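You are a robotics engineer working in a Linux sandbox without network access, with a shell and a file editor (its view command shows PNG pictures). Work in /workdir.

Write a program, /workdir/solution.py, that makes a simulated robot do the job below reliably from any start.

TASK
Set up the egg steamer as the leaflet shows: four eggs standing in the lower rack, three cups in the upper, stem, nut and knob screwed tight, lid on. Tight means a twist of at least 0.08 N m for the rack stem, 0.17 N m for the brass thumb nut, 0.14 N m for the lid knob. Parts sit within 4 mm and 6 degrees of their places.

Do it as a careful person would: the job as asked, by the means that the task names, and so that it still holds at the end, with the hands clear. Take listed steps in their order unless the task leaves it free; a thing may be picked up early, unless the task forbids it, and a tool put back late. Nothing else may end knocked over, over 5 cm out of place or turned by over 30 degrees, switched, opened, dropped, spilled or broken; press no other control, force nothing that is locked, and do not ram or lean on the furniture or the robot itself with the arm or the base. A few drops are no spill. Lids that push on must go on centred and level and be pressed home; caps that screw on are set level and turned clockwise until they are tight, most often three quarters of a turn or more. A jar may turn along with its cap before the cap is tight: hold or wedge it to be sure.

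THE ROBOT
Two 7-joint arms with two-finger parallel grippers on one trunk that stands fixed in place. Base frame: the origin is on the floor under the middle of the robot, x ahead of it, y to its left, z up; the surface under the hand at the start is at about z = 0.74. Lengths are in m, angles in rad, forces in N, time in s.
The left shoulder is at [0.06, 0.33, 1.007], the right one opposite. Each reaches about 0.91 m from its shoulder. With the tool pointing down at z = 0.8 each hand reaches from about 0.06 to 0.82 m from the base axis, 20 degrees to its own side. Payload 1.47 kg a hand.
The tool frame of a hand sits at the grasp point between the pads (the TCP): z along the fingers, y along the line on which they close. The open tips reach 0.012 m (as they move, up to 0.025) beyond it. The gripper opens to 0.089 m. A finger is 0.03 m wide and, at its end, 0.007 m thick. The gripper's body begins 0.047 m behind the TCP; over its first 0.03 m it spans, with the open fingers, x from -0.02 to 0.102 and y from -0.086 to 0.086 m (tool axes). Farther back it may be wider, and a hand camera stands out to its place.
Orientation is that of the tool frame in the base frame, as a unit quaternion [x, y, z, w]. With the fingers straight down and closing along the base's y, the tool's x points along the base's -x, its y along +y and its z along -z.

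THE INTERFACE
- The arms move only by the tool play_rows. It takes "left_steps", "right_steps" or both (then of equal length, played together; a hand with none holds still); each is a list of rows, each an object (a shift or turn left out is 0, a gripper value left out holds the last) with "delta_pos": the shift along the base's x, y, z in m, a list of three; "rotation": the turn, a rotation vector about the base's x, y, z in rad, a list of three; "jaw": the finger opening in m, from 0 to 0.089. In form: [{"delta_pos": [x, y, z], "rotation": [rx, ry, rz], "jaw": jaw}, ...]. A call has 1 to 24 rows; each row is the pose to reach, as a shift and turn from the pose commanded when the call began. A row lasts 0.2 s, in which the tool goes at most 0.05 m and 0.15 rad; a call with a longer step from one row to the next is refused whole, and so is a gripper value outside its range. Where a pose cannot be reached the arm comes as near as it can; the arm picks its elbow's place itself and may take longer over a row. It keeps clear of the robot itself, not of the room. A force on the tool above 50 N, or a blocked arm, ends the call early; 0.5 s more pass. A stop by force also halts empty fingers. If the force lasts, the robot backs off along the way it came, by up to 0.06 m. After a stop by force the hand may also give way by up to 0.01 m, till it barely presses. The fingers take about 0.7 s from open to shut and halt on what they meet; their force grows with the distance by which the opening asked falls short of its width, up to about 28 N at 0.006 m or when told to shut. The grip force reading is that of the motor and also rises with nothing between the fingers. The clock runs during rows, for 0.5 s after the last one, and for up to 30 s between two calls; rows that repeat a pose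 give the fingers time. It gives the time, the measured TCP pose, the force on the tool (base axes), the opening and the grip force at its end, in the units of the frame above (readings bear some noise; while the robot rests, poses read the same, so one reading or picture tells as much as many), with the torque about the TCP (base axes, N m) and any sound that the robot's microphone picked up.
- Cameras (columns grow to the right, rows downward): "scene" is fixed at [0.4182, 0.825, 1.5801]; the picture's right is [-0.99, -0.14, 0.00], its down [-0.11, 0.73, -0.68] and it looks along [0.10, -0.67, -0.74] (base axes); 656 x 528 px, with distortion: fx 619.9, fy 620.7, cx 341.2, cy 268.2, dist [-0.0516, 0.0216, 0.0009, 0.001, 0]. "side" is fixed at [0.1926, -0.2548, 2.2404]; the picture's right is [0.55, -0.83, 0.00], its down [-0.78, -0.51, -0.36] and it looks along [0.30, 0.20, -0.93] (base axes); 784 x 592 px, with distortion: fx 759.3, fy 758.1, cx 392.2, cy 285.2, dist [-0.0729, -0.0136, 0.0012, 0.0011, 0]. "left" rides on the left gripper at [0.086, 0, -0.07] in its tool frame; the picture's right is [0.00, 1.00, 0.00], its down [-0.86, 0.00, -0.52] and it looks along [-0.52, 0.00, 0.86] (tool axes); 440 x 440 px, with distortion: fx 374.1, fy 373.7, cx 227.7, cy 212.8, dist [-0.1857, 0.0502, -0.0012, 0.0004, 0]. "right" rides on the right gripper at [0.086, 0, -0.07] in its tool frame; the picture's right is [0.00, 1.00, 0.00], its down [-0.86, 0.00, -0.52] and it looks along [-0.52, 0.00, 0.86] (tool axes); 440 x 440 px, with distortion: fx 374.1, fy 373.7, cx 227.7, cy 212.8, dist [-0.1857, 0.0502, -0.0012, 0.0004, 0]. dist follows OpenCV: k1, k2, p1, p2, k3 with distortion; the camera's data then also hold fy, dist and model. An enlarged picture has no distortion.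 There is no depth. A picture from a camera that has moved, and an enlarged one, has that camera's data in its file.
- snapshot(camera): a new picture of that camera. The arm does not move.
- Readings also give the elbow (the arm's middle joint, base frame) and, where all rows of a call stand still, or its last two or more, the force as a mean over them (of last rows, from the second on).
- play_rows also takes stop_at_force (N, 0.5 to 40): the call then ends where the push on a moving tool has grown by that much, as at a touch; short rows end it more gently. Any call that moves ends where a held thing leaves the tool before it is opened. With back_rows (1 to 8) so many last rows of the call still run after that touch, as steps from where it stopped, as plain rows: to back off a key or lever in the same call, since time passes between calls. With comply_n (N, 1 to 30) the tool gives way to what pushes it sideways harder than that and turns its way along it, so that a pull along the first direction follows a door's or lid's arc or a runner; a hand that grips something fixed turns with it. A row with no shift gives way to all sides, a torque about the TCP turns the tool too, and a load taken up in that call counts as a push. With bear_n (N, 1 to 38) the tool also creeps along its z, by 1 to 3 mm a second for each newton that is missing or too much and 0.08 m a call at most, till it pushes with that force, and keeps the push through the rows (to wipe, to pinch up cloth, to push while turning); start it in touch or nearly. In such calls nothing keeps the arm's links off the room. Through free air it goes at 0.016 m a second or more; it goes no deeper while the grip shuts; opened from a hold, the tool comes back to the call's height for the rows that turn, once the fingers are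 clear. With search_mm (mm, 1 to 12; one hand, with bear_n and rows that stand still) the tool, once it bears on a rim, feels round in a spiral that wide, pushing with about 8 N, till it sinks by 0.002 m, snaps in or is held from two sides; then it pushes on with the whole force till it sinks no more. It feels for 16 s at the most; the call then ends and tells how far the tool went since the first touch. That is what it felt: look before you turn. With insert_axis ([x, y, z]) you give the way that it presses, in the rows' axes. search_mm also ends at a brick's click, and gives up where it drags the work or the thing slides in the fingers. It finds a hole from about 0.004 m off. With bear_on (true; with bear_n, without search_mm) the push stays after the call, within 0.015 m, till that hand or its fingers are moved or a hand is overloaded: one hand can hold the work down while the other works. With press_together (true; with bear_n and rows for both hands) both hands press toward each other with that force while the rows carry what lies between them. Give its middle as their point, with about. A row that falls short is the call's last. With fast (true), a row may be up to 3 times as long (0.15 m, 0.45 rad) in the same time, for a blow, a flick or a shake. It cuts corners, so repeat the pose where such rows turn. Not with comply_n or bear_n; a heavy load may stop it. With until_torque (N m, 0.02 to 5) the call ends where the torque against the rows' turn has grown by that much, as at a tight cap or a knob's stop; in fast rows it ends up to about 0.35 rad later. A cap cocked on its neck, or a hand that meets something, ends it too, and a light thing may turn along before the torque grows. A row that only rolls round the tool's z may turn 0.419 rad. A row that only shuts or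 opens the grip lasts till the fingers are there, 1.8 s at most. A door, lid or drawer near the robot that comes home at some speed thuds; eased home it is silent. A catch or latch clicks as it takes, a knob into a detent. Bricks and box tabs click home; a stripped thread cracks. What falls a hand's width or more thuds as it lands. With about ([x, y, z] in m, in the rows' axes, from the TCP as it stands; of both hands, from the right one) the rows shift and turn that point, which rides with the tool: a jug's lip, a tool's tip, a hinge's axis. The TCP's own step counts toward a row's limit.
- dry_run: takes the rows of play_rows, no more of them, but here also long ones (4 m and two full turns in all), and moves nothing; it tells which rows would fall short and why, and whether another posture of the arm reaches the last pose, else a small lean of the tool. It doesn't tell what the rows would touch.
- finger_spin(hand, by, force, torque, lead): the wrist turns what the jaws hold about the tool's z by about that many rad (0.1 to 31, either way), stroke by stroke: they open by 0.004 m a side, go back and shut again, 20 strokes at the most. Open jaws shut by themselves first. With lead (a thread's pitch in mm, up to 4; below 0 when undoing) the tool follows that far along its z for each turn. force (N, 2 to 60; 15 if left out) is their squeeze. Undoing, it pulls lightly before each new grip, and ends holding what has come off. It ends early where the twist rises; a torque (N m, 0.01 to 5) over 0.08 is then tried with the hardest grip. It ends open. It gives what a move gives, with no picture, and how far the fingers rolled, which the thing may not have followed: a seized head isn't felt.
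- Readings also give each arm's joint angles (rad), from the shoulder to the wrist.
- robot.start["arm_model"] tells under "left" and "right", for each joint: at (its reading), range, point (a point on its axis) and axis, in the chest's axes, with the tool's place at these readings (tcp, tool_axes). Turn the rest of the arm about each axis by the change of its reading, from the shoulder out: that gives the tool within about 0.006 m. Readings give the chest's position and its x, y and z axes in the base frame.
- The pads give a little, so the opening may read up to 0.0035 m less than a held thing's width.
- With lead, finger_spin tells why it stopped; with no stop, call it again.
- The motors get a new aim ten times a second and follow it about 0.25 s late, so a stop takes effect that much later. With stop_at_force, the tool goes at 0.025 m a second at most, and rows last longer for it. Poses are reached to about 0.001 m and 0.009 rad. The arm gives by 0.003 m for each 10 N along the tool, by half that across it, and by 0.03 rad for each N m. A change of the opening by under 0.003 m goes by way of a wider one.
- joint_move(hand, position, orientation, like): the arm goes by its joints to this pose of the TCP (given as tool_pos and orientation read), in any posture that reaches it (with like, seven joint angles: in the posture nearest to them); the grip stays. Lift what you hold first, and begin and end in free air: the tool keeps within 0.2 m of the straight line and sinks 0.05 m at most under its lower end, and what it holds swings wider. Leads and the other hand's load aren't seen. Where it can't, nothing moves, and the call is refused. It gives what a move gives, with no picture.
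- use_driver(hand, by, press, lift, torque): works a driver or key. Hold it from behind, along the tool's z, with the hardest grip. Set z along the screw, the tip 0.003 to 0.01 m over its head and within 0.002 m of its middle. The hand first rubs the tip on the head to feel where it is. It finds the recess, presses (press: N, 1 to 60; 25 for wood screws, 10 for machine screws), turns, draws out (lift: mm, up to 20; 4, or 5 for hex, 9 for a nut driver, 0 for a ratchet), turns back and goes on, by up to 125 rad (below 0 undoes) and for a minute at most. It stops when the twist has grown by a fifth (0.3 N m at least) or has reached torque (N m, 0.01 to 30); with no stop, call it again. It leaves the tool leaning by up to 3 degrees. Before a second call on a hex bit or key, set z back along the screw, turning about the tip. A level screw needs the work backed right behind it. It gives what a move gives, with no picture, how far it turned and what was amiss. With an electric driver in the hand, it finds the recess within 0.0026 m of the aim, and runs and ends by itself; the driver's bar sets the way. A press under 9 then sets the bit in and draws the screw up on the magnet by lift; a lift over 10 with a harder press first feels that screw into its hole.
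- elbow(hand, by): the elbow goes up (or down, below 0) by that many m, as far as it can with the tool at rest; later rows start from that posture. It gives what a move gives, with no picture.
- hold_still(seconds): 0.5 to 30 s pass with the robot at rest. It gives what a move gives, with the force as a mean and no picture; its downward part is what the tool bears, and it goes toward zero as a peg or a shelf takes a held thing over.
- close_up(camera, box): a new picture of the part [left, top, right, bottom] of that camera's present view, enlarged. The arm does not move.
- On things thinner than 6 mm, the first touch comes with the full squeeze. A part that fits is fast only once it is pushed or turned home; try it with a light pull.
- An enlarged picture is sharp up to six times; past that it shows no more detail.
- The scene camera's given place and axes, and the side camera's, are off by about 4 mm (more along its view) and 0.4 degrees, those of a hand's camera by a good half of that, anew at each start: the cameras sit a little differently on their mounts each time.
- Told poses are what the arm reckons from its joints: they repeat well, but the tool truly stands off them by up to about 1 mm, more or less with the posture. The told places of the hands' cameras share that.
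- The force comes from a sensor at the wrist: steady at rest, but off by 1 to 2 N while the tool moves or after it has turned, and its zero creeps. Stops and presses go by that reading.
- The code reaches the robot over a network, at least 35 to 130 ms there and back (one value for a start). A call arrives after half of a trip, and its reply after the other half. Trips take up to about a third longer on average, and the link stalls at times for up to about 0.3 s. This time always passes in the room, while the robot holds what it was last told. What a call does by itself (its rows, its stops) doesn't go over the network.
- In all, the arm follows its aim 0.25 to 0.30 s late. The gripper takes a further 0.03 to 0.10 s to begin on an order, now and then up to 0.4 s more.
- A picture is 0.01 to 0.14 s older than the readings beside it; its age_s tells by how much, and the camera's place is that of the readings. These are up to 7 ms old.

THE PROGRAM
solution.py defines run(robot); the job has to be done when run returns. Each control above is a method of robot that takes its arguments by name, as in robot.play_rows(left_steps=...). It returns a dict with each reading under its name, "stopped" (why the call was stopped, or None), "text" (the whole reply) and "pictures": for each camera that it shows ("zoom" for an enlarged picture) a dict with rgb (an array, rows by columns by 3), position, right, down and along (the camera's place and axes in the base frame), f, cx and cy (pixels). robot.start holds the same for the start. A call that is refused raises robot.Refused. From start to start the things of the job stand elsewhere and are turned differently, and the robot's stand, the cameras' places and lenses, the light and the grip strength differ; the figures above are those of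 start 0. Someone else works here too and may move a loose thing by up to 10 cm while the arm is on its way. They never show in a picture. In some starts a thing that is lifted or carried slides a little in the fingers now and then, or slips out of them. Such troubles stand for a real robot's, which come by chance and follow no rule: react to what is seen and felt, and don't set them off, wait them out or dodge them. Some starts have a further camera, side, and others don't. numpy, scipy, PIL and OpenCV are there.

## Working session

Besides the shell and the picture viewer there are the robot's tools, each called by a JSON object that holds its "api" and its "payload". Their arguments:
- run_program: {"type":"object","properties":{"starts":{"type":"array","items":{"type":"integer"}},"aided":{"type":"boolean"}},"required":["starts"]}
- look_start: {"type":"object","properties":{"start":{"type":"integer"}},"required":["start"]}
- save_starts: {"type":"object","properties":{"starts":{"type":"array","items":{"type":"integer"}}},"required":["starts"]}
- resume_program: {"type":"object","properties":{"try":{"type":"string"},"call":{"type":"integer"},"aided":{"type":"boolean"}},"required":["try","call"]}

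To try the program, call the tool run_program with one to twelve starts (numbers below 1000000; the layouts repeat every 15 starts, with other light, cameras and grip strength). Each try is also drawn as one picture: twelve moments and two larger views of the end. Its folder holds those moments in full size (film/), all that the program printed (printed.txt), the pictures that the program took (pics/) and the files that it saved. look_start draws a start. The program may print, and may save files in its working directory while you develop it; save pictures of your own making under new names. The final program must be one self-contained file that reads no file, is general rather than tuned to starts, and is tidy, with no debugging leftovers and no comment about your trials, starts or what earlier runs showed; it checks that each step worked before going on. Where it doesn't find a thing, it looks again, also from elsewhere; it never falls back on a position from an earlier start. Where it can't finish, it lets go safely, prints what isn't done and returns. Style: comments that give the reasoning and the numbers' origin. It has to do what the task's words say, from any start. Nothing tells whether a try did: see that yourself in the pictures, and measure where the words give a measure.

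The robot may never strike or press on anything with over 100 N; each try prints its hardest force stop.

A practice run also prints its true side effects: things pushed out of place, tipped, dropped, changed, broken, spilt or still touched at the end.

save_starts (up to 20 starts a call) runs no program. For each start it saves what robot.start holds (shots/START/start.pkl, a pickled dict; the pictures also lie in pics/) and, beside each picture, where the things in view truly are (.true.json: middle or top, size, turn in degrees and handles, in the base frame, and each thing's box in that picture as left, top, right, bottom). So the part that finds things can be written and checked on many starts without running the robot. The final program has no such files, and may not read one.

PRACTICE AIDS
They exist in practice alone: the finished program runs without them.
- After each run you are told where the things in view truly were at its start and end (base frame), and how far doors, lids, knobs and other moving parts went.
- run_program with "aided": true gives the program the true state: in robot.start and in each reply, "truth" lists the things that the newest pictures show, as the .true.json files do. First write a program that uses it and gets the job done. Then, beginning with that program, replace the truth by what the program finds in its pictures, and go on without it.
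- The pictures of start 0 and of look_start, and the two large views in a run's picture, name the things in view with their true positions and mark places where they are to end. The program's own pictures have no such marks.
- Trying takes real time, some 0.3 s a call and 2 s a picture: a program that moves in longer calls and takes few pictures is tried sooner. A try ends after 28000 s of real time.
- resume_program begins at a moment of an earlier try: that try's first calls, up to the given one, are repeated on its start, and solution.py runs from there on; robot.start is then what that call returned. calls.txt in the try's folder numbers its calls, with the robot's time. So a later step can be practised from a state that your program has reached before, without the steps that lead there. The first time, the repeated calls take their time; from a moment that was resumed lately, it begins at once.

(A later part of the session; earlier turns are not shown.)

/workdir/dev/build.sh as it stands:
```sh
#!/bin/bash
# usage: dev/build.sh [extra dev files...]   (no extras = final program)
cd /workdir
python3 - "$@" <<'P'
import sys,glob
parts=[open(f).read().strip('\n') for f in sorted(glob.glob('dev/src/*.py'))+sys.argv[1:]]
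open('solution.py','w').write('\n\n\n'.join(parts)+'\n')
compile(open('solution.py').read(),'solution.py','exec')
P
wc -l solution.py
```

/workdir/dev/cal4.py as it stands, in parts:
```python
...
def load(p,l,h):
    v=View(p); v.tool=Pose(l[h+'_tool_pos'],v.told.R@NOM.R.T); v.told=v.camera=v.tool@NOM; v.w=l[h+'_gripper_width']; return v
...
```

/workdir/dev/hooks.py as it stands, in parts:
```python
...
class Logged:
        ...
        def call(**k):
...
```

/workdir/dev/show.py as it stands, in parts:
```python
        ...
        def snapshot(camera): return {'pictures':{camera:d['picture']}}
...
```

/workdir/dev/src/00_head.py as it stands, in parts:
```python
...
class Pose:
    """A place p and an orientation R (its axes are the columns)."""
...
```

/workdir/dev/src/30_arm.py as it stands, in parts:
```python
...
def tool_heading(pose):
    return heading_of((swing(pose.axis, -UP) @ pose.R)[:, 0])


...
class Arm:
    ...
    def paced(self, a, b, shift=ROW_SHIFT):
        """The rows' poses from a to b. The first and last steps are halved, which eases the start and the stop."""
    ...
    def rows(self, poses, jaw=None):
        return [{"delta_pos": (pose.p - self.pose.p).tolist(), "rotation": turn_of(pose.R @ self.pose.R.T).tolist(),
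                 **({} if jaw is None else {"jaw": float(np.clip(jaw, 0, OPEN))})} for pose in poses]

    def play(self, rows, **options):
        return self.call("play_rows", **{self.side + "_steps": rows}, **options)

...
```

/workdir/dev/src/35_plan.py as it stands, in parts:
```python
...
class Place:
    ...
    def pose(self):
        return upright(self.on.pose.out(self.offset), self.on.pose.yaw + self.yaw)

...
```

{"api": "run_program", "payload": {"starts": [22,23,25,29,32,33,34,35,36,41,42,44], "aided": true}}

```text
start 22: the program did not end by itself; ended at 31 s after 25 calls; force stops 0; side effects: none; picture: runs/024_start22/film.png
truly, at the start (base frame, m): steamer pot middle [0.62, 0.03, 0.766], turned -96.0 degrees; egg rack middle [0.576, 0.378, 0.769], turned -90.0 degrees; steamer ring middle [0.718, -0.187, 0.783], turned -90.0 degrees; cup rack middle [0.724, 0.242, 0.752], turned -90.0 degrees; glass steamer lid middle [0.583, -0.312, 0.765], turned -90.0 degrees; brown hen egg middle [0.434, 0.277, 0.768], turned -123.0 degrees; brown hen egg middle [0.396, 0.074, 0.768], turned -66.0 degrees; brown hen egg middle [0.757, 0.504, 0.768], turned 82.0 degrees; brown hen egg middle [0.423, 0.207, 0.768], turned 85.0 degrees; poaching cup middle [0.725, 0.376, 0.756], turned -110.0 degrees; poaching cup middle [0.85, 0.406, 0.752], turned 32.0 degrees; poaching cup middle [0.42, -0.185, 0.752], turned -10.0 degrees; rack stem middle [0.775, -0.355, 0.782], turned -90.0 degrees; brass thumb nut middle [0.881, -0.335, 0.746], turned -4.0 degrees; lid knob middle [0.926, -0.388, 0.753], turned -70.0 degrees; grey lid tray middle [0.65, -0.25, 0.747], turned -90.0 degrees
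truly, at the end (base frame, m): steamer pot middle [0.62, 0.03, 0.766], turned -96.0 degrees; egg rack middle [0.576, 0.378, 0.769], turned -90.0 degrees; steamer ring middle [0.718, -0.187, 0.783], turned -90.0 degrees; cup rack middle [0.724, 0.242, 0.752], turned -90.0 degrees; glass steamer lid middle [0.583, -0.312, 0.765], turned -90.0 degrees; brown hen egg middle [0.434, 0.277, 0.768], turned -123.0 degrees; brown hen egg middle [0.396, 0.074, 0.768], turned -66.0 degrees; brown hen egg middle [0.757, 0.504, 0.768], turned 82.0 degrees; brown hen egg middle [0.423, 0.207, 0.768], turned 85.0 degrees; poaching cup middle [0.725, 0.376, 0.756], turned -110.0 degrees; poaching cup middle [0.85, 0.406, 0.752], turned 32.0 degrees; poaching cup middle [0.42, -0.185, 0.752], turned -10.0 degrees; rack stem middle [0.775, -0.355, 0.782], turned -90.0 degrees; brass thumb nut middle [0.881, -0.335, 0.746], turned -4.0 degrees; lid knob middle [0.926, -0.388, 0.753], turned -70.0 degrees; grey egg tray middle [0.65, 0.31, 0.748], turned -90.0 degrees

start 23: the program ran to its end; ended at 1079 s after 549 calls; force stops 0; side effects: none; picture: runs/024_start23/film.png
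truly, at the start (base frame, m): steamer pot middle [0.65, 0.03, 0.766], turned -90.0 degrees; egg rack middle [0.572, 0.433, 0.769], turned -178.0 degrees; steamer ring middle [0.718, -0.187, 0.783], turned -90.0 degrees; cup rack middle [0.724, 0.242, 0.752], turned -90.0 degrees; glass steamer lid middle [0.583, -0.312, 0.765], turned -90.0 degrees; brown hen egg middle [0.395, 0.182, 0.768], turned 76.0 degrees; brown hen egg middle [0.42, 0.253, 0.768], turned 13.0 degrees; brown hen egg middle [0.596, 0.254, 0.775], turned -90.0 degrees; brown hen egg middle [0.46, -0.021, 0.768], turned 89.0 degrees; poaching cup middle [0.926, 0.348, 0.752], turned -61.0 degrees; poaching cup middle [0.735, 0.396, 0.756], turned -34.0 degrees; poaching cup middle [0.405, -0.171, 0.752], turned 93.0 degrees; rack stem middle [0.775, -0.355, 0.782], turned -90.0 degrees; brass thumb nut middle [0.889, -0.313, 0.746], turned 136.0 degrees; lid knob middle [0.718, -0.439, 0.753], turned 81.0 degrees; grey lid tray middle [0.65, -0.25, 0.747], turned -90.0 degrees
truly, at the end (base frame, m): steamer pot middle [0.65, 0.03, 0.766], turned -90.0 degrees; egg rack middle [0.649, 0.029, 0.77], turned 90.0 degrees; steamer ring middle [0.649, 0.031, 0.825], turned -90.0 degrees; cup rack middle [0.65, 0.03, 0.845], turned -89.0 degrees; glass steamer lid middle [0.65, 0.031, 0.879], turned -74.0 degrees; brown hen egg middle [0.614, 0.066, 0.778], turned -120.0 degrees; brown hen egg middle [0.613, -0.006, 0.778], turned -105.0 degrees; brown hen egg middle [0.686, 0.065, 0.778], turned -30.0 degrees; brown hen egg middle [0.685, -0.007, 0.778], turned -15.0 degrees; poaching cup middle [0.626, -0.013, 0.837], turned -75.0 degrees; poaching cup middle [0.625, 0.071, 0.837], turned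 -88.0 degrees; poaching cup middle [0.699, 0.031, 0.837], turned 154.0 degrees; brass thumb nut middle [0.649, 0.029, 0.86], turned 174.0 degrees; lid knob middle [0.65, 0.031, 0.902], turned 171.0 degrees; grey egg tray middle [0.65, 0.31, 0.748], turned -90.0 degrees; grey lid tray middle [0.65, -0.25, 0.747], turned -90.0 degrees
Trying again: stopped in row 5 (right hand): the held thing left the tool; the commanded pose is now the measured one
Trying again: the cup rack has slipped
The steamer is set up.

start 25: the program ran to its end; ended at 1263 s after 574 calls; force stops 0; side effects: none; picture: runs/024_start25/film.png
truly, at the start (base frame, m): steamer pot middle [0.657, -0.018, 0.766], turned -92.0 degrees; egg rack middle [0.524, 0.385, 0.768], turned 177.0 degrees; steamer ring middle [0.714, -0.231, 0.783], turned -91.0 degrees; cup rack middle [0.724, 0.192, 0.752], turned -90.0 degrees; glass steamer lid middle [0.577, -0.354, 0.765], turned -91.0 degrees; brown hen egg middle [0.387, 0.156, 0.768], turned 177.0 degrees; brown hen egg middle [0.528, 0.136, 0.775], turned -90.0 degrees; brown hen egg middle [0.593, 0.252, 0.772], turned -16.0 degrees; brown hen egg middle [0.468, -0.059, 0.768], turned -155.0 degrees; poaching cup middle [0.706, 0.38, 0.756], turned -90.0 degrees; poaching cup middle [0.843, 0.484, 0.752], turned 2.0 degrees; poaching cup middle [0.545, -0.211, 0.756], turned -25.0 degrees; rack stem middle [0.769, -0.4, 0.782], turned -91.0 degrees; brass thumb nut middle [0.821, -0.498, 0.746], turned -14.0 degrees; lid knob middle [0.832, -0.444, 0.755], turned 0.0 degrees; grey lid tray middle [0.645, -0.293, 0.747], turned -91.0 degrees
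truly, at the end (base frame, m): steamer pot middle [0.656, -0.017, 0.766], turned -92.0 degrees; egg rack middle [0.657, -0.015, 0.77], turned 176.0 degrees; steamer ring middle [0.655, -0.016, 0.825], turned -78.0 degrees; cup rack middle [0.658, -0.016, 0.845], turned -92.0 degrees; glass steamer lid middle [0.655, -0.017, 0.879], turned -62.0 degrees; brown hen egg middle [0.691, -0.054, 0.778], turned 104.0 degrees; brown hen egg middle [0.624, 0.023, 0.778], turned 58.0 degrees; brown hen egg middle [0.619, -0.049, 0.778], turned -80.0 degrees; brown hen egg middle [0.696, 0.018, 0.778], turned -19.0 degrees; poaching cup middle [0.635, 0.027, 0.837], turned -152.0 degrees; poaching cup middle [0.633, -0.058, 0.837], turned 31.0 degrees; poaching cup middle [0.707, -0.017, 0.837], turned -42.0 degrees; rack stem middle [0.657, -0.015, 0.824], turned -64.0 degrees; brass thumb nut middle [0.657, -0.015, 0.86], turned 24.0 degrees; lid knob middle [0.655, -0.017, 0.902], turned 13.0 degrees; grey lid tray middle [0.645, -0.293, 0.747], turned -91.0 degrees
The steamer is set up.

start 29: the program ran to its end; ended at 1002 s after 513 calls; force stops 0; side effects: none; picture: runs/024_start29/film.png
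truly, at the start (base frame, m): steamer pot middle [0.656, -0.029, 0.766], turned -89.0 degrees; egg rack middle [0.576, 0.328, 0.769], turned -90.0 degrees; steamer ring middle [0.718, -0.237, 0.783], turned -90.0 degrees; cup rack middle [0.724, 0.192, 0.752], turned -90.0 degrees; glass steamer lid middle [0.583, -0.362, 0.765], turned -90.0 degrees; brown hen egg middle [0.528, 0.204, 0.775], turned -90.0 degrees; brown hen egg middle [0.451, 0.146, 0.768], turned -91.0 degrees; brown hen egg middle [0.596, 0.204, 0.775], turned -90.0 degrees; brown hen egg middle [0.428, -0.047, 0.768], turned -163.0 degrees; poaching cup middle [0.706, 0.38, 0.756], turned -90.0 degrees; poaching cup middle [0.783, 0.393, 0.756], turned 136.0 degrees; poaching cup middle [0.439, -0.175, 0.752], turned -156.0 degrees; rack stem middle [0.775, -0.405, 0.782], turned -90.0 degrees; brass thumb nut middle [0.745, -0.362, 0.75], turned 54.0 degrees; lid knob middle [0.825, -0.467, 0.753], turned 118.0 degrees; grey egg tray middle [0.65, 0.26, 0.748], turned -90.0 degrees
truly, at the end (base frame, m): steamer pot middle [0.656, -0.03, 0.766], turned -89.0 degrees; egg rack middle [0.656, -0.028, 0.77], turned -90.0 degrees; steamer ring middle [0.655, -0.028, 0.825], turned -74.0 degrees; cup rack middle [0.656, -0.028, 0.845], turned -89.0 degrees; glass steamer lid middle [0.655, -0.029, 0.879], turned -63.0 degrees; brown hen egg middle [0.619, -0.064, 0.778], turned 151.0 degrees; brown hen egg middle [0.692, -0.065, 0.778], turned 164.0 degrees; brown hen egg middle [0.62, 0.008, 0.778], turned 45.0 degrees; poaching cup middle [0.631, 0.013, 0.837], turned -149.0 degrees; poaching cup middle [0.633, -0.071, 0.837], turned 32.0 degrees; poaching cup middle [0.705, -0.027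, 0.837], turned -124.0 degrees; rack stem middle [0.656, -0.028, 0.824], turned -51.0 degrees; brass thumb nut middle [0.656, -0.028, 0.86], turned 61.0 degrees; lid knob middle [0.655, -0.029, 0.902], turned -178.0 degrees; grey lid tray middle [0.65, -0.3, 0.747], turned -90.0 degrees; grey egg tray middle [0.65, 0.26, 0.748], turned -90.0 degrees
Trying again: the stem has slipped
The steamer is set up.

start 32: the program ran to its end; ended at 1106 s after 480 calls; force stops 0; side effects: none; picture: runs/024_start32/film.png
truly, at the start (base frame, m): steamer pot middle [0.629, -0.028, 0.766], turned -90.0 degrees; egg rack middle [0.576, 0.328, 0.769], turned -90.0 degrees; steamer ring middle [0.718, -0.237, 0.783], turned -90.0 degrees; cup rack middle [0.724, 0.192, 0.752], turned -90.0 degrees; glass steamer lid middle [0.583, -0.362, 0.765], turned -90.0 degrees; brown hen egg middle [0.528, 0.204, 0.775], turned -90.0 degrees; brown hen egg middle [0.46, 0.095, 0.768], turned 99.0 degrees; brown hen egg middle [0.596, 0.204, 0.775], turned -90.0 degrees; brown hen egg middle [0.442, 0.187, 0.768], turned 146.0 degrees; poaching cup middle [0.715, 0.394, 0.756], turned 57.0 degrees; poaching cup middle [0.929, 0.264, 0.752], turned -110.0 degrees; poaching cup middle [0.44, 0.024, 0.752], turned -176.0 degrees; rack stem middle [0.775, -0.405, 0.782], turned -90.0 degrees; brass thumb nut middle [0.77, -0.502, 0.746], turned -151.0 degrees; lid knob middle [0.701, -0.5, 0.753], turned -161.0 degrees; grey egg tray middle [0.65, 0.26, 0.748], turned -90.0 degrees
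truly, at the end (base frame, m): steamer pot middle [0.629, -0.028, 0.766], turned -91.0 degrees; egg rack middle [0.628, -0.029, 0.77], turned -93.0 degrees; steamer ring middle [0.629, -0.027, 0.825], turned -75.0 degrees; cup rack middle [0.628, -0.029, 0.845], turned -90.0 degrees; glass steamer lid middle [0.628, -0.028, 0.879], turned -79.0 degrees; brown hen egg middle [0.59, -0.063, 0.778], turned 162.0 degrees; brown hen egg middle [0.665, 0.005, 0.778], turned 160.0 degrees; brown hen egg middle [0.593, 0.009, 0.778], turned -153.0 degrees; brown hen egg middle [0.662, -0.067, 0.778], turned 49.0 degrees; poaching cup middle [0.603, -0.072, 0.837], turned -63.0 degrees; poaching cup middle [0.605, 0.013, 0.837], turned -34.0 degrees; poaching cup middle [0.679, -0.029, 0.837], turned 139.0 degrees; rack stem middle [0.628, -0.029, 0.824], turned -63.0 degrees; brass thumb nut middle [0.628, -0.029, 0.86], turned -68.0 degrees; lid knob middle [0.628, -0.028, 0.902], turned -99.0 degrees; grey lid tray middle [0.65, -0.3, 0.747], turned -90.0 degrees
The steamer is set up.

start 33: the program ran to its end; ended at 1018 s after 514 calls; force stops 0; side effects: none; picture: runs/024_start33/film.png
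truly, at the start (base frame, m): steamer pot middle [0.617, -0.032, 0.766], turned -89.0 degrees; egg rack middle [0.509, 0.4, 0.768], turned -9.0 degrees; steamer ring middle [0.718, -0.237, 0.783], turned -90.0 degrees; cup rack middle [0.724, 0.192, 0.752], turned -90.0 degrees; glass steamer lid middle [0.583, -0.362, 0.765], turned -90.0 degrees; brown hen egg middle [0.401, -0.011, 0.768], turned -110.0 degrees; brown hen egg middle [0.448, 0.214, 0.768], turned 106.0 degrees; brown hen egg middle [0.659, 0.351, 0.772], turned -97.0 degrees; brown hen egg middle [0.596, 0.136, 0.775], turned -90.0 degrees; poaching cup middle [0.905, 0.283, 0.752], turned -140.0 degrees; poaching cup middle [0.755, 0.379, 0.756], turned 141.0 degrees; poaching cup middle [0.509, -0.173, 0.756], turned -96.0 degrees; rack stem middle [0.775, -0.405, 0.782], turned -90.0 degrees; brass thumb nut middle [0.886, -0.28, 0.746], turned 16.0 degrees; lid knob middle [0.67, -0.507, 0.753], turned -150.0 degrees; grey lid tray middle [0.65, -0.3, 0.747], turned -90.0 degrees
truly, at the end (base frame, m): steamer pot middle [0.616, -0.032, 0.766], turned -89.0 degrees; egg rack middle [0.617, -0.031, 0.77], turned 3.0 degrees; steamer ring middle [0.616, -0.033, 0.825], turned -74.0 degrees; cup rack middle [0.617, -0.031, 0.845], turned -91.0 degrees; glass steamer lid middle [0.611, -0.021, 0.883], turned -64.0 degrees; brown hen egg middle [0.579, 0.003, 0.778], turned -34.0 degrees; brown hen egg middle [0.655, -0.065, 0.778], turned 100.0 degrees; poaching cup middle [0.594, 0.012, 0.837], turned -79.0 degrees; poaching cup middle [0.593, -0.074, 0.837], turned 35.0 degrees; poaching cup middle [0.665, -0.032, 0.837], turned -110.0 degrees; rack stem middle [0.617, -0.031, 0.824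], turned -57.0 degrees; brass thumb nut middle [0.617, -0.031, 0.86], turned 22.0 degrees; lid knob middle [0.67, -0.507, 0.753], turned -150.0 degrees; grey lid tray middle [0.65, -0.3, 0.747], turned -90.0 degrees; grey egg tray middle [0.65, 0.26, 0.748], turned -90.0 degrees; blue napkin middle [0.715, 0.555, 0.762], its own corners [[0.704, 0.601, 0.741], [0.613, 0.583, 0.767], [0.66, 0.517, 0.741], [0.794, 0.565, 0.771]], 25% lying open
Trying again: the cup isn't where it was
Trying again: stopped in row 12 (right hand): the held thing left the tool; the commanded pose is now the measured one
Stopped, as the lid is nowhere to be seen. Not done: 1 lid to be put in place; 1 knob to be put in place; the knob to be screwed tight

start 34: the program ran to its end; ended at 1033 s after 496 calls; force stops 0; side effects: none; picture: runs/024_start34/film.png
truly, at the start (base frame, m): steamer pot middle [0.65, -0.02, 0.766], turned -90.0 degrees; egg rack middle [0.576, 0.328, 0.769], turned -90.0 degrees; steamer ring middle [0.718, -0.237, 0.783], turned -90.0 degrees; cup rack middle [0.724, 0.192, 0.752], turned -90.0 degrees; glass steamer lid middle [0.583, -0.362, 0.765], turned -90.0 degrees; brown hen egg middle [0.443, 0.077, 0.768], turned -7.0 degrees; brown hen egg middle [0.501, 0.175, 0.77], turned 56.0 degrees; brown hen egg middle [0.413, 0.011, 0.768], turned 9.0 degrees; brown hen egg middle [0.596, 0.136, 0.775], turned -90.0 degrees; poaching cup middle [0.706, 0.38, 0.756], turned -90.0 degrees; poaching cup middle [0.783, 0.373, 0.756], turned -92.0 degrees; poaching cup middle [0.436, -0.091, 0.752], turned 149.0 degrees; rack stem middle [0.775, -0.405, 0.782], turned -90.0 degrees; brass thumb nut middle [0.862, -0.46, 0.746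], turned 133.0 degrees; lid knob middle [0.79, -0.497, 0.753], turned -98.0 degrees; grey lid tray middle [0.65, -0.3, 0.747], turned -90.0 degrees
truly, at the end (base frame, m): steamer pot middle [0.649, -0.02, 0.766], turned -90.0 degrees; egg rack middle [0.65, -0.02, 0.77], turned -94.0 degrees; steamer ring middle [0.649, -0.02, 0.825], turned -75.0 degrees; cup rack middle [0.651, -0.021, 0.845], turned -92.0 degrees; glass steamer lid middle [0.65, -0.02, 0.879], turned -77.0 degrees; brown hen egg middle [0.617, 0.018, 0.778], turned 168.0 degrees; brown hen egg middle [0.684, -0.059, 0.778], turned -57.0 degrees; brown hen egg middle [0.689, 0.013, 0.778], turned -19.0 degrees; poaching cup middle [0.628, 0.022, 0.837], turned -152.0 degrees; poaching cup middle [0.624, -0.063, 0.837], turned 162.0 degrees; poaching cup middle [0.699, -0.022, 0.837], turned 73.0 degrees; rack stem middle [0.65, -0.02, 0.824], turned -63.0 degrees; brass thumb nut middle [0.65, -0.02, 0.86], turned 124.0 degrees; lid knob middle [0.65, -0.02, 0.902], turned -20.0 degrees; grey lid tray middle [0.65, -0.3, 0.747], turned -90.0 degrees; grey egg tray middle [0.65, 0.26, 0.748], turned -90.0 degrees
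The steamer is set up.

start 35: the program ran to its end; ended at 1051 s after 530 calls; force stops 0; side effects: none; picture: runs/024_start35/film.png
truly, at the start (base frame, m): steamer pot middle [0.657, -0.06, 0.766], turned -89.0 degrees; egg rack middle [0.576, 0.278, 0.769], turned -90.0 degrees; steamer ring middle [0.718, -0.287, 0.783], turned -90.0 degrees; cup rack middle [0.724, 0.142, 0.752], turned -90.0 degrees; glass steamer lid middle [0.583, -0.412, 0.765], turned -90.0 degrees; brown hen egg middle [0.389, 0.109, 0.768], turned 44.0 degrees; brown hen egg middle [0.528, 0.086, 0.775], turned -90.0 degrees; brown hen egg middle [0.414, -0.075, 0.768], turned -159.0 degrees; brown hen egg middle [0.46, 0.049, 0.768], turned 6.0 degrees; poaching cup middle [0.706, 0.33, 0.756], turned -90.0 degrees; poaching cup middle [0.789, 0.346, 0.756], turned 131.0 degrees; poaching cup middle [0.564, -0.278, 0.756], turned -85.0 degrees; rack stem middle [0.775, -0.455, 0.782], turned -90.0 degrees; brass thumb nut middle [0.914, -0.362, 0.746], turned 174.0 degrees; lid knob middle [0.458, -0.259, 0.753], turned 19.0 degrees; grey egg tray middle [0.65, 0.21, 0.748], turned -90.0 degrees
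truly, at the end (base frame, m): steamer pot middle [0.657, -0.06, 0.766], turned -90.0 degrees; egg rack middle [0.657, -0.06, 0.77], turned -92.0 degrees; steamer ring middle [0.656, -0.06, 0.825], turned -74.0 degrees; cup rack middle [0.658, -0.06, 0.845], turned -91.0 degrees; glass steamer lid middle [0.656, -0.06, 0.879], turned -56.0 degrees; brown hen egg middle [0.692, -0.097, 0.778], turned -78.0 degrees; brown hen egg middle [0.695, -0.025, 0.778], turned -92.0 degrees; brown hen egg middle [0.62, -0.094, 0.778], turned 44.0 degrees; brown hen egg middle [0.623, -0.022, 0.778], turned 72.0 degrees; poaching cup middle [0.634, -0.017, 0.837], turned -151.0 degrees; poaching cup middle [0.634, -0.102, 0.837], turned 94.0 degrees; poaching cup middle [0.707, -0.061, 0.837], turned -86.0 degrees; rack stem middle [0.657, -0.06, 0.824], turned -48.0 degrees; brass thumb nut middle [0.657, -0.06, 0.86], turned -132.0 degrees; lid knob middle [0.656, -0.06, 0.902], turned 28.0 degrees; grey lid tray middle [0.65, -0.35, 0.747], turned -90.0 degrees
Trying again: the nut has slipped
The steamer is set up.

start 36: the program ran to its end; ended at 1044 s after 534 calls; force stops 0; side effects: none; picture: runs/024_start36/film.png
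truly, at the start (base frame, m): steamer pot middle [0.632, -0.069, 0.766], turned -90.0 degrees; egg rack middle [0.519, 0.292, 0.769], turned 94.0 degrees; steamer ring middle [0.711, -0.275, 0.783], turned -91.0 degrees; cup rack middle [0.724, 0.146, 0.752], turned -90.0 degrees; glass steamer lid middle [0.574, -0.398, 0.765], turned -91.0 degrees; brown hen egg middle [0.528, 0.158, 0.775], turned -90.0 degrees; brown hen egg middle [0.412, -0.073, 0.768], turned -26.0 degrees; brown hen egg middle [0.413, 0.136, 0.768], turned -8.0 degrees; brown hen egg middle [0.708, 0.291, 0.772], turned -80.0 degrees; poaching cup middle [0.782, 0.349, 0.756], turned 77.0 degrees; poaching cup middle [0.78, 0.271, 0.756], turned 82.0 degrees; poaching cup middle [0.52, -0.258, 0.756], turned 41.0 degrees; rack stem middle [0.765, -0.444, 0.782], turned -91.0 degrees; brass thumb nut middle [0.844, -0.583, 0.746], turned 68.0 degrees; lid knob middle [0.702, -0.465, 0.757], turned -91.0 degrees; grey lid tray middle [0.642, -0.337, 0.747], turned -91.0 degrees
truly, at the end (base frame, m): steamer pot middle [0.632, -0.068, 0.766], turned -91.0 degrees; egg rack middle [0.633, -0.069, 0.77], turned 89.0 degrees; steamer ring middle [0.632, -0.069, 0.825], turned -77.0 degrees; cup rack middle [0.633, -0.068, 0.845], turned -89.0 degrees; glass steamer lid middle [0.632, -0.07, 0.879], turned -60.0 degrees; brown hen egg middle [0.597, -0.032, 0.778], turned 89.0 degrees; brown hen egg middle [0.669, -0.034, 0.778], turned -16.0 degrees; brown hen egg middle [0.596, -0.104, 0.778], turned -134.0 degrees; brown hen egg middle [0.668, -0.106, 0.778], turned -76.0 degrees; poaching cup middle [0.609, -0.112, 0.837], turned 33.0 degrees; poaching cup middle [0.607, -0.026,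 0.837], turned 23.0 degrees; poaching cup middle [0.681, -0.068, 0.837], turned 39.0 degrees; rack stem middle [0.633, -0.069, 0.824], turned -47.0 degrees; brass thumb nut middle [0.633, -0.069, 0.86], turned 60.0 degrees; lid knob middle [0.632, -0.07, 0.902], turned -55.0 degrees; grey lid tray middle [0.642, -0.337, 0.747], turned -91.0 degrees
Trying again: the cup has moved
Trying again: the cup isn't where it was
The steamer is set up.

start 41: the program did not end by itself; ended at 29 s after 24 calls; force stops 0; side effects: none; picture: runs/024_start41/film.png
truly, at the start (base frame, m): steamer pot middle [0.643, 0.028, 0.766], turned -88.0 degrees; egg rack middle [0.481, 0.399, 0.768], turned -118.0 degrees; steamer ring middle [0.718, -0.187, 0.783], turned -90.0 degrees; cup rack middle [0.724, 0.242, 0.752], turned -90.0 degrees; glass steamer lid middle [0.583, -0.312, 0.765], turned -90.0 degrees; brown hen egg middle [0.651, 0.374, 0.772], turned -114.0 degrees; brown hen egg middle [0.413, 0.219, 0.761], turned -84.0 degrees; brown hen egg middle [0.441, 0.149, 0.768], turned 1.0 degrees; brown hen egg middle [0.445, 0.072, 0.768], turned 56.0 degrees; poaching cup middle [0.928, 0.375, 0.752], turned 161.0 degrees; poaching cup middle [0.732, 0.435, 0.756], turned 65.0 degrees; poaching cup middle [0.539, -0.143, 0.756], turned -38.0 degrees; rack stem middle [0.775, -0.355, 0.782], turned -90.0 degrees; brass thumb nut middle [0.646, -0.452, 0.746], turned 158.0 degrees; lid knob middle [0.895, -0.37, 0.753], turned -164.0 degrees; grey egg tray middle [0.65, 0.31, 0.748], turned -90.0 degrees
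truly, at the end (base frame, m): steamer pot middle [0.643, 0.028, 0.766], turned -88.0 degrees; egg rack middle [0.481, 0.399, 0.768], turned -118.0 degrees; steamer ring middle [0.718, -0.187, 0.783], turned -90.0 degrees; cup rack middle [0.724, 0.242, 0.752], turned -90.0 degrees; glass steamer lid middle [0.583, -0.312, 0.765], turned -90.0 degrees; brown hen egg middle [0.651, 0.374, 0.772], turned -114.0 degrees; brown hen egg middle [0.413, 0.219, 0.761], turned -84.0 degrees; brown hen egg middle [0.441, 0.149, 0.768], turned 1.0 degrees; brown hen egg middle [0.445, 0.072, 0.768], turned 56.0 degrees; poaching cup middle [0.928, 0.375, 0.752], turned 161.0 degrees; poaching cup middle [0.732, 0.435, 0.756], turned 65.0 degrees; poaching cup middle [0.539, -0.143, 0.756], turned -38.0 degrees; rack stem middle [0.775, -0.355, 0.782], turned -90.0 degrees; brass thumb nut middle [0.646, -0.452, 0.746], turned 158.0 degrees; lid knob middle [0.895, -0.37, 0.753], turned -164.0 degrees; grey egg tray middle [0.65, 0.31, 0.748], turned -90.0 degrees

start 42: the program ran to its end; ended at 547 s after 257 calls; force stops 0; side effects: st egg0 broken; picture: runs/024_start42/film.png
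truly, at the start (base frame, m): steamer pot middle [0.65, 0.03, 0.766], turned -90.0 degrees; egg rack middle [0.576, 0.378, 0.769], turned -90.0 degrees; steamer ring middle [0.718, -0.187, 0.783], turned -90.0 degrees; cup rack middle [0.724, 0.242, 0.752], turned -90.0 degrees; glass steamer lid middle [0.583, -0.312, 0.765], turned -90.0 degrees; brown hen egg middle [0.429, 0.264, 0.768], turned 140.0 degrees; brown hen egg middle [0.456, 0.099, 0.768], turned 174.0 degrees; brown hen egg middle [0.561, 0.236, 0.768], turned 177.0 degrees; brown hen egg middle [0.447, 0.02, 0.768], turned 52.0 degrees; poaching cup middle [0.918, 0.355, 0.752], turned 106.0 degrees; poaching cup middle [0.741, 0.386, 0.756], turned 38.0 degrees; poaching cup middle [0.407, -0.159, 0.752], turned 125.0 degrees; rack stem middle [0.775, -0.355, 0.782], turned -90.0 degrees; brass thumb nut middle [0.766, -0.448, 0.746], turned -19.0 degrees; lid knob middle [0.874, -0.463, 0.753], turned -89.0 degrees; grey egg tray middle [0.65, 0.31, 0.748], turned -90.0 degrees
truly, at the end (base frame, m): steamer pot middle [0.65, 0.03, 0.766], turned -90.0 degrees; egg rack middle [0.651, 0.03, 0.77], turned -90.0 degrees; steamer ring middle [0.718, -0.187, 0.783], turned -90.0 degrees; cup rack middle [0.725, 0.242, 0.752], turned -90.0 degrees; glass steamer lid middle [0.583, -0.312, 0.765], turned -90.0 degrees; brown hen egg middle [-8.703, 3.476, -59.981], turned 147.0 degrees; brown hen egg middle [0.615, 0.066, 0.778], turned -39.0 degrees; brown hen egg middle [0.614, -0.006, 0.778], turned 30.0 degrees; brown hen egg middle [0.687, 0.066, 0.778], turned 145.0 degrees; poaching cup middle [0.918, 0.355, 0.752], turned 106.0 degrees; poaching cup middle [0.741, 0.386, 0.756],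 turned 38.0 degrees; poaching cup middle [0.407, -0.159, 0.752], turned 125.0 degrees; rack stem middle [0.651, 0.03, 0.824], turned -60.0 degrees; brass thumb nut middle [0.766, -0.448, 0.746], turned -19.0 degrees; lid knob middle [0.874, -0.463, 0.753], turned -89.0 degrees; grey egg tray middle [0.651, 0.31, 0.748], turned -90.0 degrees
Trying again: the egg isn't where it was
Stopped, as the egg is nowhere to be seen. Not done: 1 cup rack to be put in place; 1 ring to be put in place; 1 lid to be put in place; 3 cup to be put in place; 1 egg to be put in place; 1 nut to be put in place; 1 knob to be put in place; the nut to be screwed tight; the knob to be screwed tight

start 44: the program ran to its end; ended at 1063 s after 512 calls; force stops 0; side effects: none; picture: runs/024_start44/film.png
truly, at the start (base frame, m): steamer pot middle [0.656, -0.03, 0.766], turned -89.0 degrees; egg rack middle [0.576, 0.328, 0.769], turned -90.0 degrees; steamer ring middle [0.718, -0.237, 0.783], turned -90.0 degrees; cup rack middle [0.724, 0.192, 0.752], turned -90.0 degrees; glass steamer lid middle [0.583, -0.362, 0.765], turned -90.0 degrees; brown hen egg middle [0.528, 0.204, 0.775], turned -90.0 degrees; brown hen egg middle [0.451, 0.146, 0.768], turned -91.0 degrees; brown hen egg middle [0.596, 0.204, 0.775], turned -90.0 degrees; brown hen egg middle [0.428, -0.047, 0.768], turned -163.0 degrees; poaching cup middle [0.706, 0.38, 0.756], turned -90.0 degrees; poaching cup middle [0.783, 0.393, 0.756], turned 136.0 degrees; poaching cup middle [0.439, -0.175, 0.752], turned -156.0 degrees; rack stem middle [0.775, -0.405, 0.782], turned -90.0 degrees; lid knob middle [0.825, -0.467, 0.753], turned 118.0 degrees; grey lid tray middle [0.65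, -0.3, 0.747], turned -90.0 degrees
truly, at the end (base frame, m): steamer pot middle [0.656, -0.03, 0.766], turned -89.0 degrees; egg rack middle [0.656, -0.03, 0.77], turned -90.0 degrees; steamer ring middle [0.655, -0.031, 0.825], turned -74.0 degrees; cup rack middle [0.655, -0.03, 0.845], turned -88.0 degrees; glass steamer lid middle [0.656, -0.03, 0.879], turned -67.0 degrees; brown hen egg middle [0.62, -0.067, 0.778], turned 150.0 degrees; brown hen egg middle [0.692, -0.066, 0.778], turned 149.0 degrees; brown hen egg middle [0.619, 0.006, 0.778], turned 45.0 degrees; brown hen egg middle [0.692, 0.006, 0.778], turned 135.0 degrees; poaching cup middle [0.629, 0.011, 0.837], turned -148.0 degrees; poaching cup middle [0.632, -0.073, 0.837], turned 33.0 degrees; poaching cup middle [0.704, -0.028, 0.837], turned -124.0 degrees; rack stem middle [0.656, -0.03, 0.824], turned -60.0 degrees; brass thumb nut middle [0.656, -0.03, 0.86], turned 67.0 degrees; lid knob middle [0.656, -0.03, 0.902], turned 164.0 degrees; grey lid tray middle [0.65, -0.3, 0.747], turned -90.0 degrees
The steamer is set up.
```

```bash
cd /workdir; for s in 22 41; do echo == $s; tail -5 runs/024_start$s/printed.txt; tail -3 runs/024_start$s/dev.log; tail -3 runs/024_start$s/calls.txt; ls -la --time-style=full-iso runs/024_start$s | awk '{print $7,$9}' | tail -22 | tr '\n' ' ' | sed 's/\.[0-9]\{9\}//g'; done; free -m
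```

```text
== 22
[0 0s] STEP 1 survey 
[22 27s]   settle
23 26.8 s snapshot
24 30.6 s play_rows
25 30.7 s snapshot
  15:17:32 . 15:13:37 .. 00:00:00 calls.txt 15:14:11 dev.log 15:17:31 film 00:00:00 film.png 15:16:36 pics 15:13:36 printed.txt 15:13:35 solution.py 15:13:41 v001.pkl 15:13:44 v002.pkl 15:13:47 v003.pkl 15:13:49 v004.pkl 15:13:52 v005.pkl 15:13:56 v006.pkl 15:14:00 v007.pkl 15:14:03 v008.pkl 15:14:05 v009.pkl 15:14:08 v010.pkl 15:14:12 v011.pkl 15:14:16 v012.pkl == 41
[0 0s] STEP 1 survey 
22 25.3 s snapshot
23 29.2 s play_rows
24 29.3 s snapshot
  15:16:45 . 15:13:37 .. 00:00:00 calls.txt 15:12:56 dev.log 15:16:45 film 00:00:00 film.png 15:13:44 pics 15:12:56 printed.txt 15:12:55 solution.py 15:13:02 v001.pkl 15:13:07 v002.pkl 15:13:11 v003.pkl 15:13:14 v004.pkl 15:13:18 v005.pkl 15:13:23 v006.pkl 15:13:28 v007.pkl 15:13:30 v008.pkl 15:13:34 v009.pkl 15:13:37 v010.pkl 15:13:39 v011.pkl 15:13:44 v012.pkl                total        used        free      shared  buff/cache   available
Mem:            3984         376        2909          13         926        3607
Swap:              0           0           0
```

```bash
cd /workdir; grep -A30 'STEP 16' runs/024_start33/dev.log | cut -c1-190; echo; grep -A30 'STEP 8' runs/024_start42/dev.log | cut -c1-190; grep -n SOUND runs/024*/dev.log | cut -c1-160
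```

```text
[449 920s] STEP 16 bring lid
[453 932s]   examine [87] ring s0.79 at [616.  -31.9 825.4] tilt 0.2/0 ERR [-0.   0.1  0.4]
[455 935s]   examine [88] lid s0.85 at [ 582.7 -361.7  765. ] tilt 0.0/0 ERR [-0.3  0.3  0. ]
[455 935s]   plan r c0.0 h0 l0 > h31 l0 off0 d5.5 gaps10,10 to [615.8 -31.9 858.4]
[457 938s]   last look [89] s0.69 seen 0.84 [-0.1  0. ]
[460 942s]   took w5.6 f27 off[-0.1 -0.6 70.3]
[461 946s]   stopped: stopped in row 12 (right hand): the held thing left the tool; the commanded pose is now the measured one
[461 946s] SETBACK stopped in row 12 (right hand): the held thing left the tool; the commanded pose is now the measured one
[461 946s]   set_down w0.0
[465 952s]   suspects [91]
[490 986s]   suspects [103]
[514 1018s]   suspects [115]
[514 1018s] FAILURE the lid is nowhere to be seen
[514 1018s] DONE

[208 467s] STEP 8 bring egg
[233 506s]   suspects [61]
[257 546s]   suspects [73]
[257 546s] FAILURE the egg is nowhere to be seen
[257 546s] DONE
runs/024_start42/dev.log:62:[168 366s]   SOUND heard crash
```

```bash
cd /workdir; sed -n 40,72p runs/024_start42/dev.log | cut -c1-170; sed -n 160,172p runs/024_start42/calls.txt; python3 - <<'E'
import pickle,glob,numpy as np
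for f in sorted(glob.glob('/workdir/runs/024_start42/v*.pkl'))[12:44]:
    d=pickle.load(open(f,'rb')); print(f[-7:-4],d['call'],d['side'][0],(d['p']*1e3).round(),[(t['centre'],t['tilt']) for t in d['truth'] if 'egg' in t['name'] and 'hen' in t['name'] and t['centre'][0]<0.58])
E
```

```text
[130 276s]   examine [24, 25] egg s0.67 at [446.6  19.8 767.2] tilt 0.0/0 ERR [-0.4 -0.2 -0.8]
[130 276s]   plan l c1.8 h-45 l7 > h45 l7 off-0 d13.0 gaps10,10 to [687.4  66.  750.4]
[133 283s]   last look [26] s0.61 seen 1.00 [-0.1  0.1]
[136 289s]   took w43.2 f17 off[-0.2 -0.2 70.2]
[138 293s]   hold [27] moved [-0.1 -0.5 -0.1] turned [ 0.3 -0.3 -0. ] at [688.   66.4 849.8] tilt 0.2/0 ERR [-0.   0.4  0.8]
[138 293s]   recheck egg rack s0.54 seen 0.45 [-1.  -0.1]
[138 293s]   on egg rack at [650.2  29.9 770.5] tilt 0.0/0 ERR [ 0.2 -0.1  0.5] dyaw -0.2
[140 300s]   lower -> -0.6 xy [ 0.4 -0.1] F [-0.2 -0.4 -0.5]
[146 309s]   examine [28, 29] egg s0.84 at [686.8  65.5 778. ] tilt 1.0/1 ERR [-0.2 -0.5 -0. ]
[146 309s]   sits 0.17 off [ 0.4 -0.3 -0.6] yaw 0.0 at [686.8  65.5 778. ] tilt 1.0/1 ERR [-0.2 -0.5 -0. ]
[146 309s] STEP 6 bring egg
[150 319s]   examine [30, 31] egg s0.71 at [455.8  99.1 768. ] tilt 0.0/0 ERR [-0.2  0.1  0. ]
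[150 319s]   plan l c2.4 h-30 l7 > h120 l7 off5 d13.0 gaps10,10 to [614.3  66.1 750.4]
[152 325s]   last look [32] s0.66 seen 1.00 [ 0.4 -0.2]
[155 333s]   took w43.2 f15 off[ 0.1 -0.7 70. ]
[157 338s]   hold [33] moved [ 0.2 -0.4  0.2] turned [ 0.2 -0.7 -0. ] at [614.7  67.1 888.2] tilt 0.4/1 ERR [0.7 0.1 0.2]
[157 338s]   recheck egg rack s0.58 seen 0.52 [0.7 0.3]
[157 338s]   on egg rack at [651.   30.2 770.5] tilt 0.0/0 ERR [-0.   0.2  0.5] dyaw -0.6
[159 347s]   lower -> -0.5 xy [-0.7  0. ] F [ 2.5 -1.5  4.3]
[165 357s]   examine [34, 35] egg s0.69 at [614.9  66.3 778. ] tilt 0.6/1 ERR [-0.1  0.3 -0. ]
[165 357s]   sits 0.13 off [-0.4 -0.4 -0.5] yaw 0.0 at [614.9  66.3 778. ] tilt 0.6/1 ERR [-0.1  0.3 -0. ]
[165 357s] STEP 7 bring egg
[168 366s]   SOUND heard crash
[169 366s]   examine ('NOT THERE', 37) egg s0.57 at [429.5 263.5 768.1] tilt 0.0
[169 366s] SETBACK the egg isn't where it was
[173 375s]   suspects [39]
[173 375s]   found egg s0.72 at [560.9 235.  768.6] tilt 46.8/55 ERR [-0.1 -1.   0.6]
[177 394s]   examine [40, 41] egg s0.73 at [560.9 235.7 768.9] tilt 54.4/55 ERR [-0.1 -0.3  0.9]
[177 394s]   plan l c6.0 h-62 l9 > h-146 l45 off0 d6.0 gaps10,10 to [528.2 185.7 747. ]
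[179 403s]   last look [42] s0.74 seen 1.00 [-0.2  0.2]
[182 409s]   took w42.4 f17 off[ 0.2  0.3 70.2]
[184 413s]   hold [43] moved [-0.1  0.2 -0.1] turned [ 0.1  0.2 -0.1] at [528.5 185.8 822.8] tilt 0.3/1 ERR [-0.5 -0.2 -0.2]
[184 413s]   recheck egg holder s0.57 seen 1.00 [0.6 0.8]
160 348.3 s play_rows
161 350.3 s play_rows
162 351.6 s play_rows
163 351.9 s snapshot
164 356.8 s play_rows
165 358.2 s snapshot
166 361.8 s play_rows
167 362.0 s snapshot
168 366.1 s play_rows
169 366.3 s snapshot
170 371.0 s play_rows
171 371.3 s snapshot
172 375.3 s play_rows
013 27 l [658.  25. 933.] [([0.429, 0.264, 0.768], 0), ([0.456, 0.099, 0.768], 0), ([0.561, 0.236, 0.768], 55), ([0.447, 0.02, 0.768], 0)]
014 29 l [622. 366. 920.] [([0.429, 0.264, 0.768], 0), ([0.456, 0.099, 0.768], 0), ([0.561, 0.236, 0.768], 55), ([0.447, 0.02, 0.768], 0)]
015 31 l [576. 378. 836.] [([0.429, 0.264, 0.768], 0), ([0.456, 0.099, 0.768], 0), ([0.561, 0.236, 0.768], 55), ([0.447, 0.02, 0.768], 0)]
016 37 l [650.  30. 862.] [([0.429, 0.264, 0.768], 0), ([0.456, 0.099, 0.768], 0), ([0.561, 0.236, 0.768], 55), ([0.447, 0.02, 0.768], 0)]
017 43 l [657.  29. 928.] [([0.429, 0.264, 0.768], 0), ([0.456, 0.099, 0.768], 0), ([0.561, 0.236, 0.768], 55), ([0.447, 0.02, 0.768], 0)]
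018 46 r [ 756. -354.  846.] [([0.429, 0.264, 0.768], 0), ([0.456, 0.099, 0.768], 0), ([0.561, 0.236, 0.768], 55), ([0.447, 0.02, 0.768], 0)]
019 49 r [ 773. -355.  865.] [([0.429, 0.264, 0.768], 0), ([0.456, 0.099, 0.768], 0), ([0.561, 0.236, 0.768], 55), ([0.447, 0.02, 0.768], 0)]
020 54 r [649.  30. 884.] [([0.429, 0.264, 0.768], 0), ([0.456, 0.099, 0.768], 0), ([0.561, 0.236, 0.768], 55), ([0.447, 0.02, 0.768], 0)]
021 60 r [633.  20. 908.] [([0.429, 0.264, 0.768], 0), ([0.456, 0.099, 0.768], 0), ([0.561, 0.236, 0.768], 55), ([0.447, 0.02, 0.768], 0)]
022 117 l [658.  29. 929.] [([0.429, 0.264, 0.768], 0), ([0.456, 0.099, 0.768], 0), ([0.561, 0.236, 0.768], 55), ([0.447, 0.02, 0.768], 0)]
023 126 l [656.  27. 929.] [([0.429, 0.264, 0.768], 0), ([0.456, 0.099, 0.768], 0), ([0.561, 0.236, 0.768], 55), ([0.447, 0.02, 0.768], 0)]
024 128 l [452.  15. 851.] [([0.429, 0.264, 0.768], 0), ([0.456, 0.099, 0.768], 0), ([0.561, 0.236, 0.768], 55), ([0.447, 0.02, 0.768], 0)]
025 130 l [451.  25. 850.] [([0.429, 0.264, 0.768], 0), ([0.456, 0.099, 0.768], 0), ([0.561, 0.236, 0.768], 55), ([0.447, 0.02, 0.768], 0)]
026 133 l [448.  18. 832.] [([0.429, 0.264, 0.768], 0), ([0.456, 0.099, 0.768], 0), ([0.561, 0.236, 0.768], 55), ([0.447, 0.02, 0.768], 0)]
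027 138 l [689.  67. 857.] [([0.429, 0.264, 0.768], 0), ([0.456, 0.099, 0.768], 0), ([0.561, 0.236, 0.768], 55)]
028 144 l [691.  70. 861.] [([0.429, 0.264, 0.768], 0), ([0.456, 0.099, 0.768], 0), ([0.561, 0.236, 0.768], 55)]
029 146 l [659.  19. 841.] [([0.429, 0.264, 0.768], 0), ([0.456, 0.099, 0.768], 0), ([0.561, 0.236, 0.768], 55)]
030 148 l [462.  96. 851.] [([0.429, 0.264, 0.768], 0), ([0.456, 0.099, 0.768], 0), ([0.561, 0.236, 0.768], 55)]
031 150 l [453.  93. 850.] [([0.429, 0.264, 0.768], 0), ([0.456, 0.099, 0.768], 0), ([0.561, 0.236, 0.768], 55)]
032 152 l [453. 100. 834.] [([0.429, 0.264, 0.768], 0), ([0.456, 0.099, 0.768], 0), ([0.561, 0.236, 0.768], 55)]
033 157 l [617.  63. 897.] [([0.429, 0.264, 0.768], 0), ([0.561, 0.236, 0.768], 55)]
034 163 l [611.  73. 862.] [([0.429, 0.264, 0.768], 0), ([0.561, 0.236, 0.768], 55)]
035 165 l [622.  63. 860.] [([0.429, 0.264, 0.768], 0), ([0.561, 0.236, 0.768], 55)]
036 167 l [436. 262. 851.] [([0.429, 0.264, 0.768], 0), ([0.561, 0.236, 0.768], 55)]
037 169 l [431. 270. 850.] [([-8.703, 3.476, -59.981], 47), ([0.561, 0.236, 0.768], 55)]
038 171 l [516. 240. 989.] [([-8.703, 3.476, -59.981], 47), ([0.561, 0.236, 0.768], 55)]
039 173 l [453. 350. 989.] [([-8.703, 3.476, -59.981], 47), ([0.561, 0.236, 0.768], 55)]
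040 175 l [564. 229. 852.] [([-8.703, 3.476, -59.981], 47), ([0.561, 0.236, 0.768], 55)]
041 177 l [567. 239. 852.] [([-8.703, 3.476, -59.981], 47), ([0.561, 0.236, 0.768], 55)]
042 179 l [560. 236. 831.] [([-8.703, 3.476, -59.981], 47), ([0.561, 0.236, 0.768], 55)]
043 184 l [518. 179. 832.] [([-8.703, 3.476, -59.981], 47), ([0.529, 0.186, 0.823], 1)]
044 190 l [536. 184. 858.] [([-8.703, 3.476, -59.981], 47), ([0.528, 0.186, 0.774], 1)]
```

```bash
cd /workdir; cat > dev/t_x.py <<'E'
import pickle
def run(robot):
    robot.start.setdefault('arm_model', pickle.load(open('/workdir/shots/0/start.pkl','rb'))['arm_model'])
    arm = Arm(robot, 'left'); d = pickle.load(open('/workdir/runs/024_start42/v037.pkl','rb')); goal = Pose(d['p'], d['R'])
    f = open('dev.log','w')
    def show(tag, rep):
        r = robot.snapshot(camera='scene')
        eggs = [(t['centre'], t['tilt']) for t in r['truth'] if 'hen' in t['name'] and t['centre'][0] < 0.55]
        print(tag, round(rep.get('t',0),1), (arm.pose.p*1e3).round(), round(np.degrees(tool_heading(arm.pose))), arm.force.round(1), eggs, rep.get('heard',''), file=f, flush=True)
    show('start', robot.start)
    poses = arm.paced(arm.pose, goal)
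    for k in range(0, len(poses), 2):
        show('roll', arm.play(arm.rows(poses[k:k+2])))
    for k in range(3): show('hold', arm.call('hold_still', seconds=0.5))
E
dev/build.sh dev/t_x.py; python3 dev/show.py 024_start42 36r 37r 38r
```

```text
1784 solution.py
```

{"api": "resume_program", "payload": {"try": "runs/024_start42", "call": 167, "aided": true}}

```text
start 42: the program ran to its end; ended at 373 s after 21 calls; force stops 0; side effects: st egg0 broken; picture: runs/025_start42/film.png
truly, at the start (base frame, m): steamer pot middle [0.65, 0.03, 0.766], turned -90.0 degrees; egg rack middle [0.576, 0.378, 0.769], turned -90.0 degrees; steamer ring middle [0.718, -0.187, 0.783], turned -90.0 degrees; cup rack middle [0.724, 0.242, 0.752], turned -90.0 degrees; glass steamer lid middle [0.583, -0.312, 0.765], turned -90.0 degrees; brown hen egg middle [0.429, 0.264, 0.768], turned 140.0 degrees; brown hen egg middle [0.456, 0.099, 0.768], turned 174.0 degrees; brown hen egg middle [0.561, 0.236, 0.768], turned 177.0 degrees; brown hen egg middle [0.447, 0.02, 0.768], turned 52.0 degrees; poaching cup middle [0.918, 0.355, 0.752], turned 106.0 degrees; poaching cup middle [0.741, 0.386, 0.756], turned 38.0 degrees; poaching cup middle [0.407, -0.159, 0.752], turned 125.0 degrees; rack stem middle [0.775, -0.355, 0.782], turned -90.0 degrees; brass thumb nut middle [0.766, -0.448, 0.746], turned -19.0 degrees; lid knob middle [0.874, -0.463, 0.753], turned -89.0 degrees; grey egg tray middle [0.65, 0.31, 0.748], turned -90.0 degrees
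truly, at the end (base frame, m): steamer pot middle [0.65, 0.03, 0.766], turned -90.0 degrees; egg rack middle [0.651, 0.03, 0.77], turned -90.0 degrees; steamer ring middle [0.718, -0.187, 0.783], turned -90.0 degrees; cup rack middle [0.724, 0.242, 0.752], turned -90.0 degrees; glass steamer lid middle [0.583, -0.312, 0.765], turned -90.0 degrees; brown hen egg middle [-8.703, 3.476, -59.981], turned 147.0 degrees; brown hen egg middle [0.615, 0.066, 0.778], turned -39.0 degrees; brown hen egg middle [0.561, 0.236, 0.768], turned 177.0 degrees; brown hen egg middle [0.687, 0.066, 0.778], turned 145.0 degrees; poaching cup middle [0.918, 0.355, 0.752], turned 106.0 degrees; poaching cup middle [0.741, 0.386, 0.756], turned 38.0 degrees; poaching cup middle [0.407, -0.159, 0.752], turned 125.0 degrees; rack stem middle [0.651, 0.03, 0.824], turned -60.0 degrees; brass thumb nut middle [0.766, -0.448, 0.746], turned -19.0 degrees; lid knob middle [0.874, -0.463, 0.753], turned -89.0 degrees; grey egg tray middle [0.65, 0.31, 0.748], turned -90.0 degrees
```

```bash
cd /workdir; cat runs/025*/dev.log | cut -c1-200
```

```text
start 362.0 [436. 263. 851.] -15 [ 2.2 -0.7  3.4] [([0.429, 0.264, 0.768], 0)] 
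roll 363.1 [435. 263. 851.] -4 [ 2.5 -0.8  3.8] [([0.429, 0.264, 0.768], 0)] 
roll 364.1 [435. 264. 850.] 11 [ 2.5 -0.9  4.2] [([0.431, 0.318, 0.767], 165)] 
roll 365.1 [433. 266. 851.] 26 [ 2.1 -0.8  3.7] [([-8.703, 3.476, -59.981], 47)] crash
roll 366.2 [434. 268. 850.] 41 [ 2.1 -0.5  3.4] [([-8.703, 3.476, -59.981], 47)] 
roll 367.2 [432. 268. 851.] 56 [ 1.8 -0.8  3.1] [([-8.703, 3.476, -59.981], 47)] 
roll 368.2 [432. 271. 850.] 71 [ 1.2 -0.5  2.4] [([-8.703, 3.476, -59.981], 47)] 
roll 369.2 [431. 270. 849.] 75 [ 1.  -0.6  2.2] [([-8.703, 3.476, -59.981], 47)] 
hold 370.3 [431. 270. 849.] 75 [ 1.  -0.5  2.4] [([-8.703, 3.476, -59.981], 47)] 
hold 371.4 [431. 270. 849.] 75 [ 1.2 -0.8  2.4] [([-8.703, 3.476, -59.981], 47)] 
hold 372.5 [431. 270. 849.] 75 [ 1.2 -0.5  2.3] [([-8.703, 3.476, -59.981], 47)] 
```

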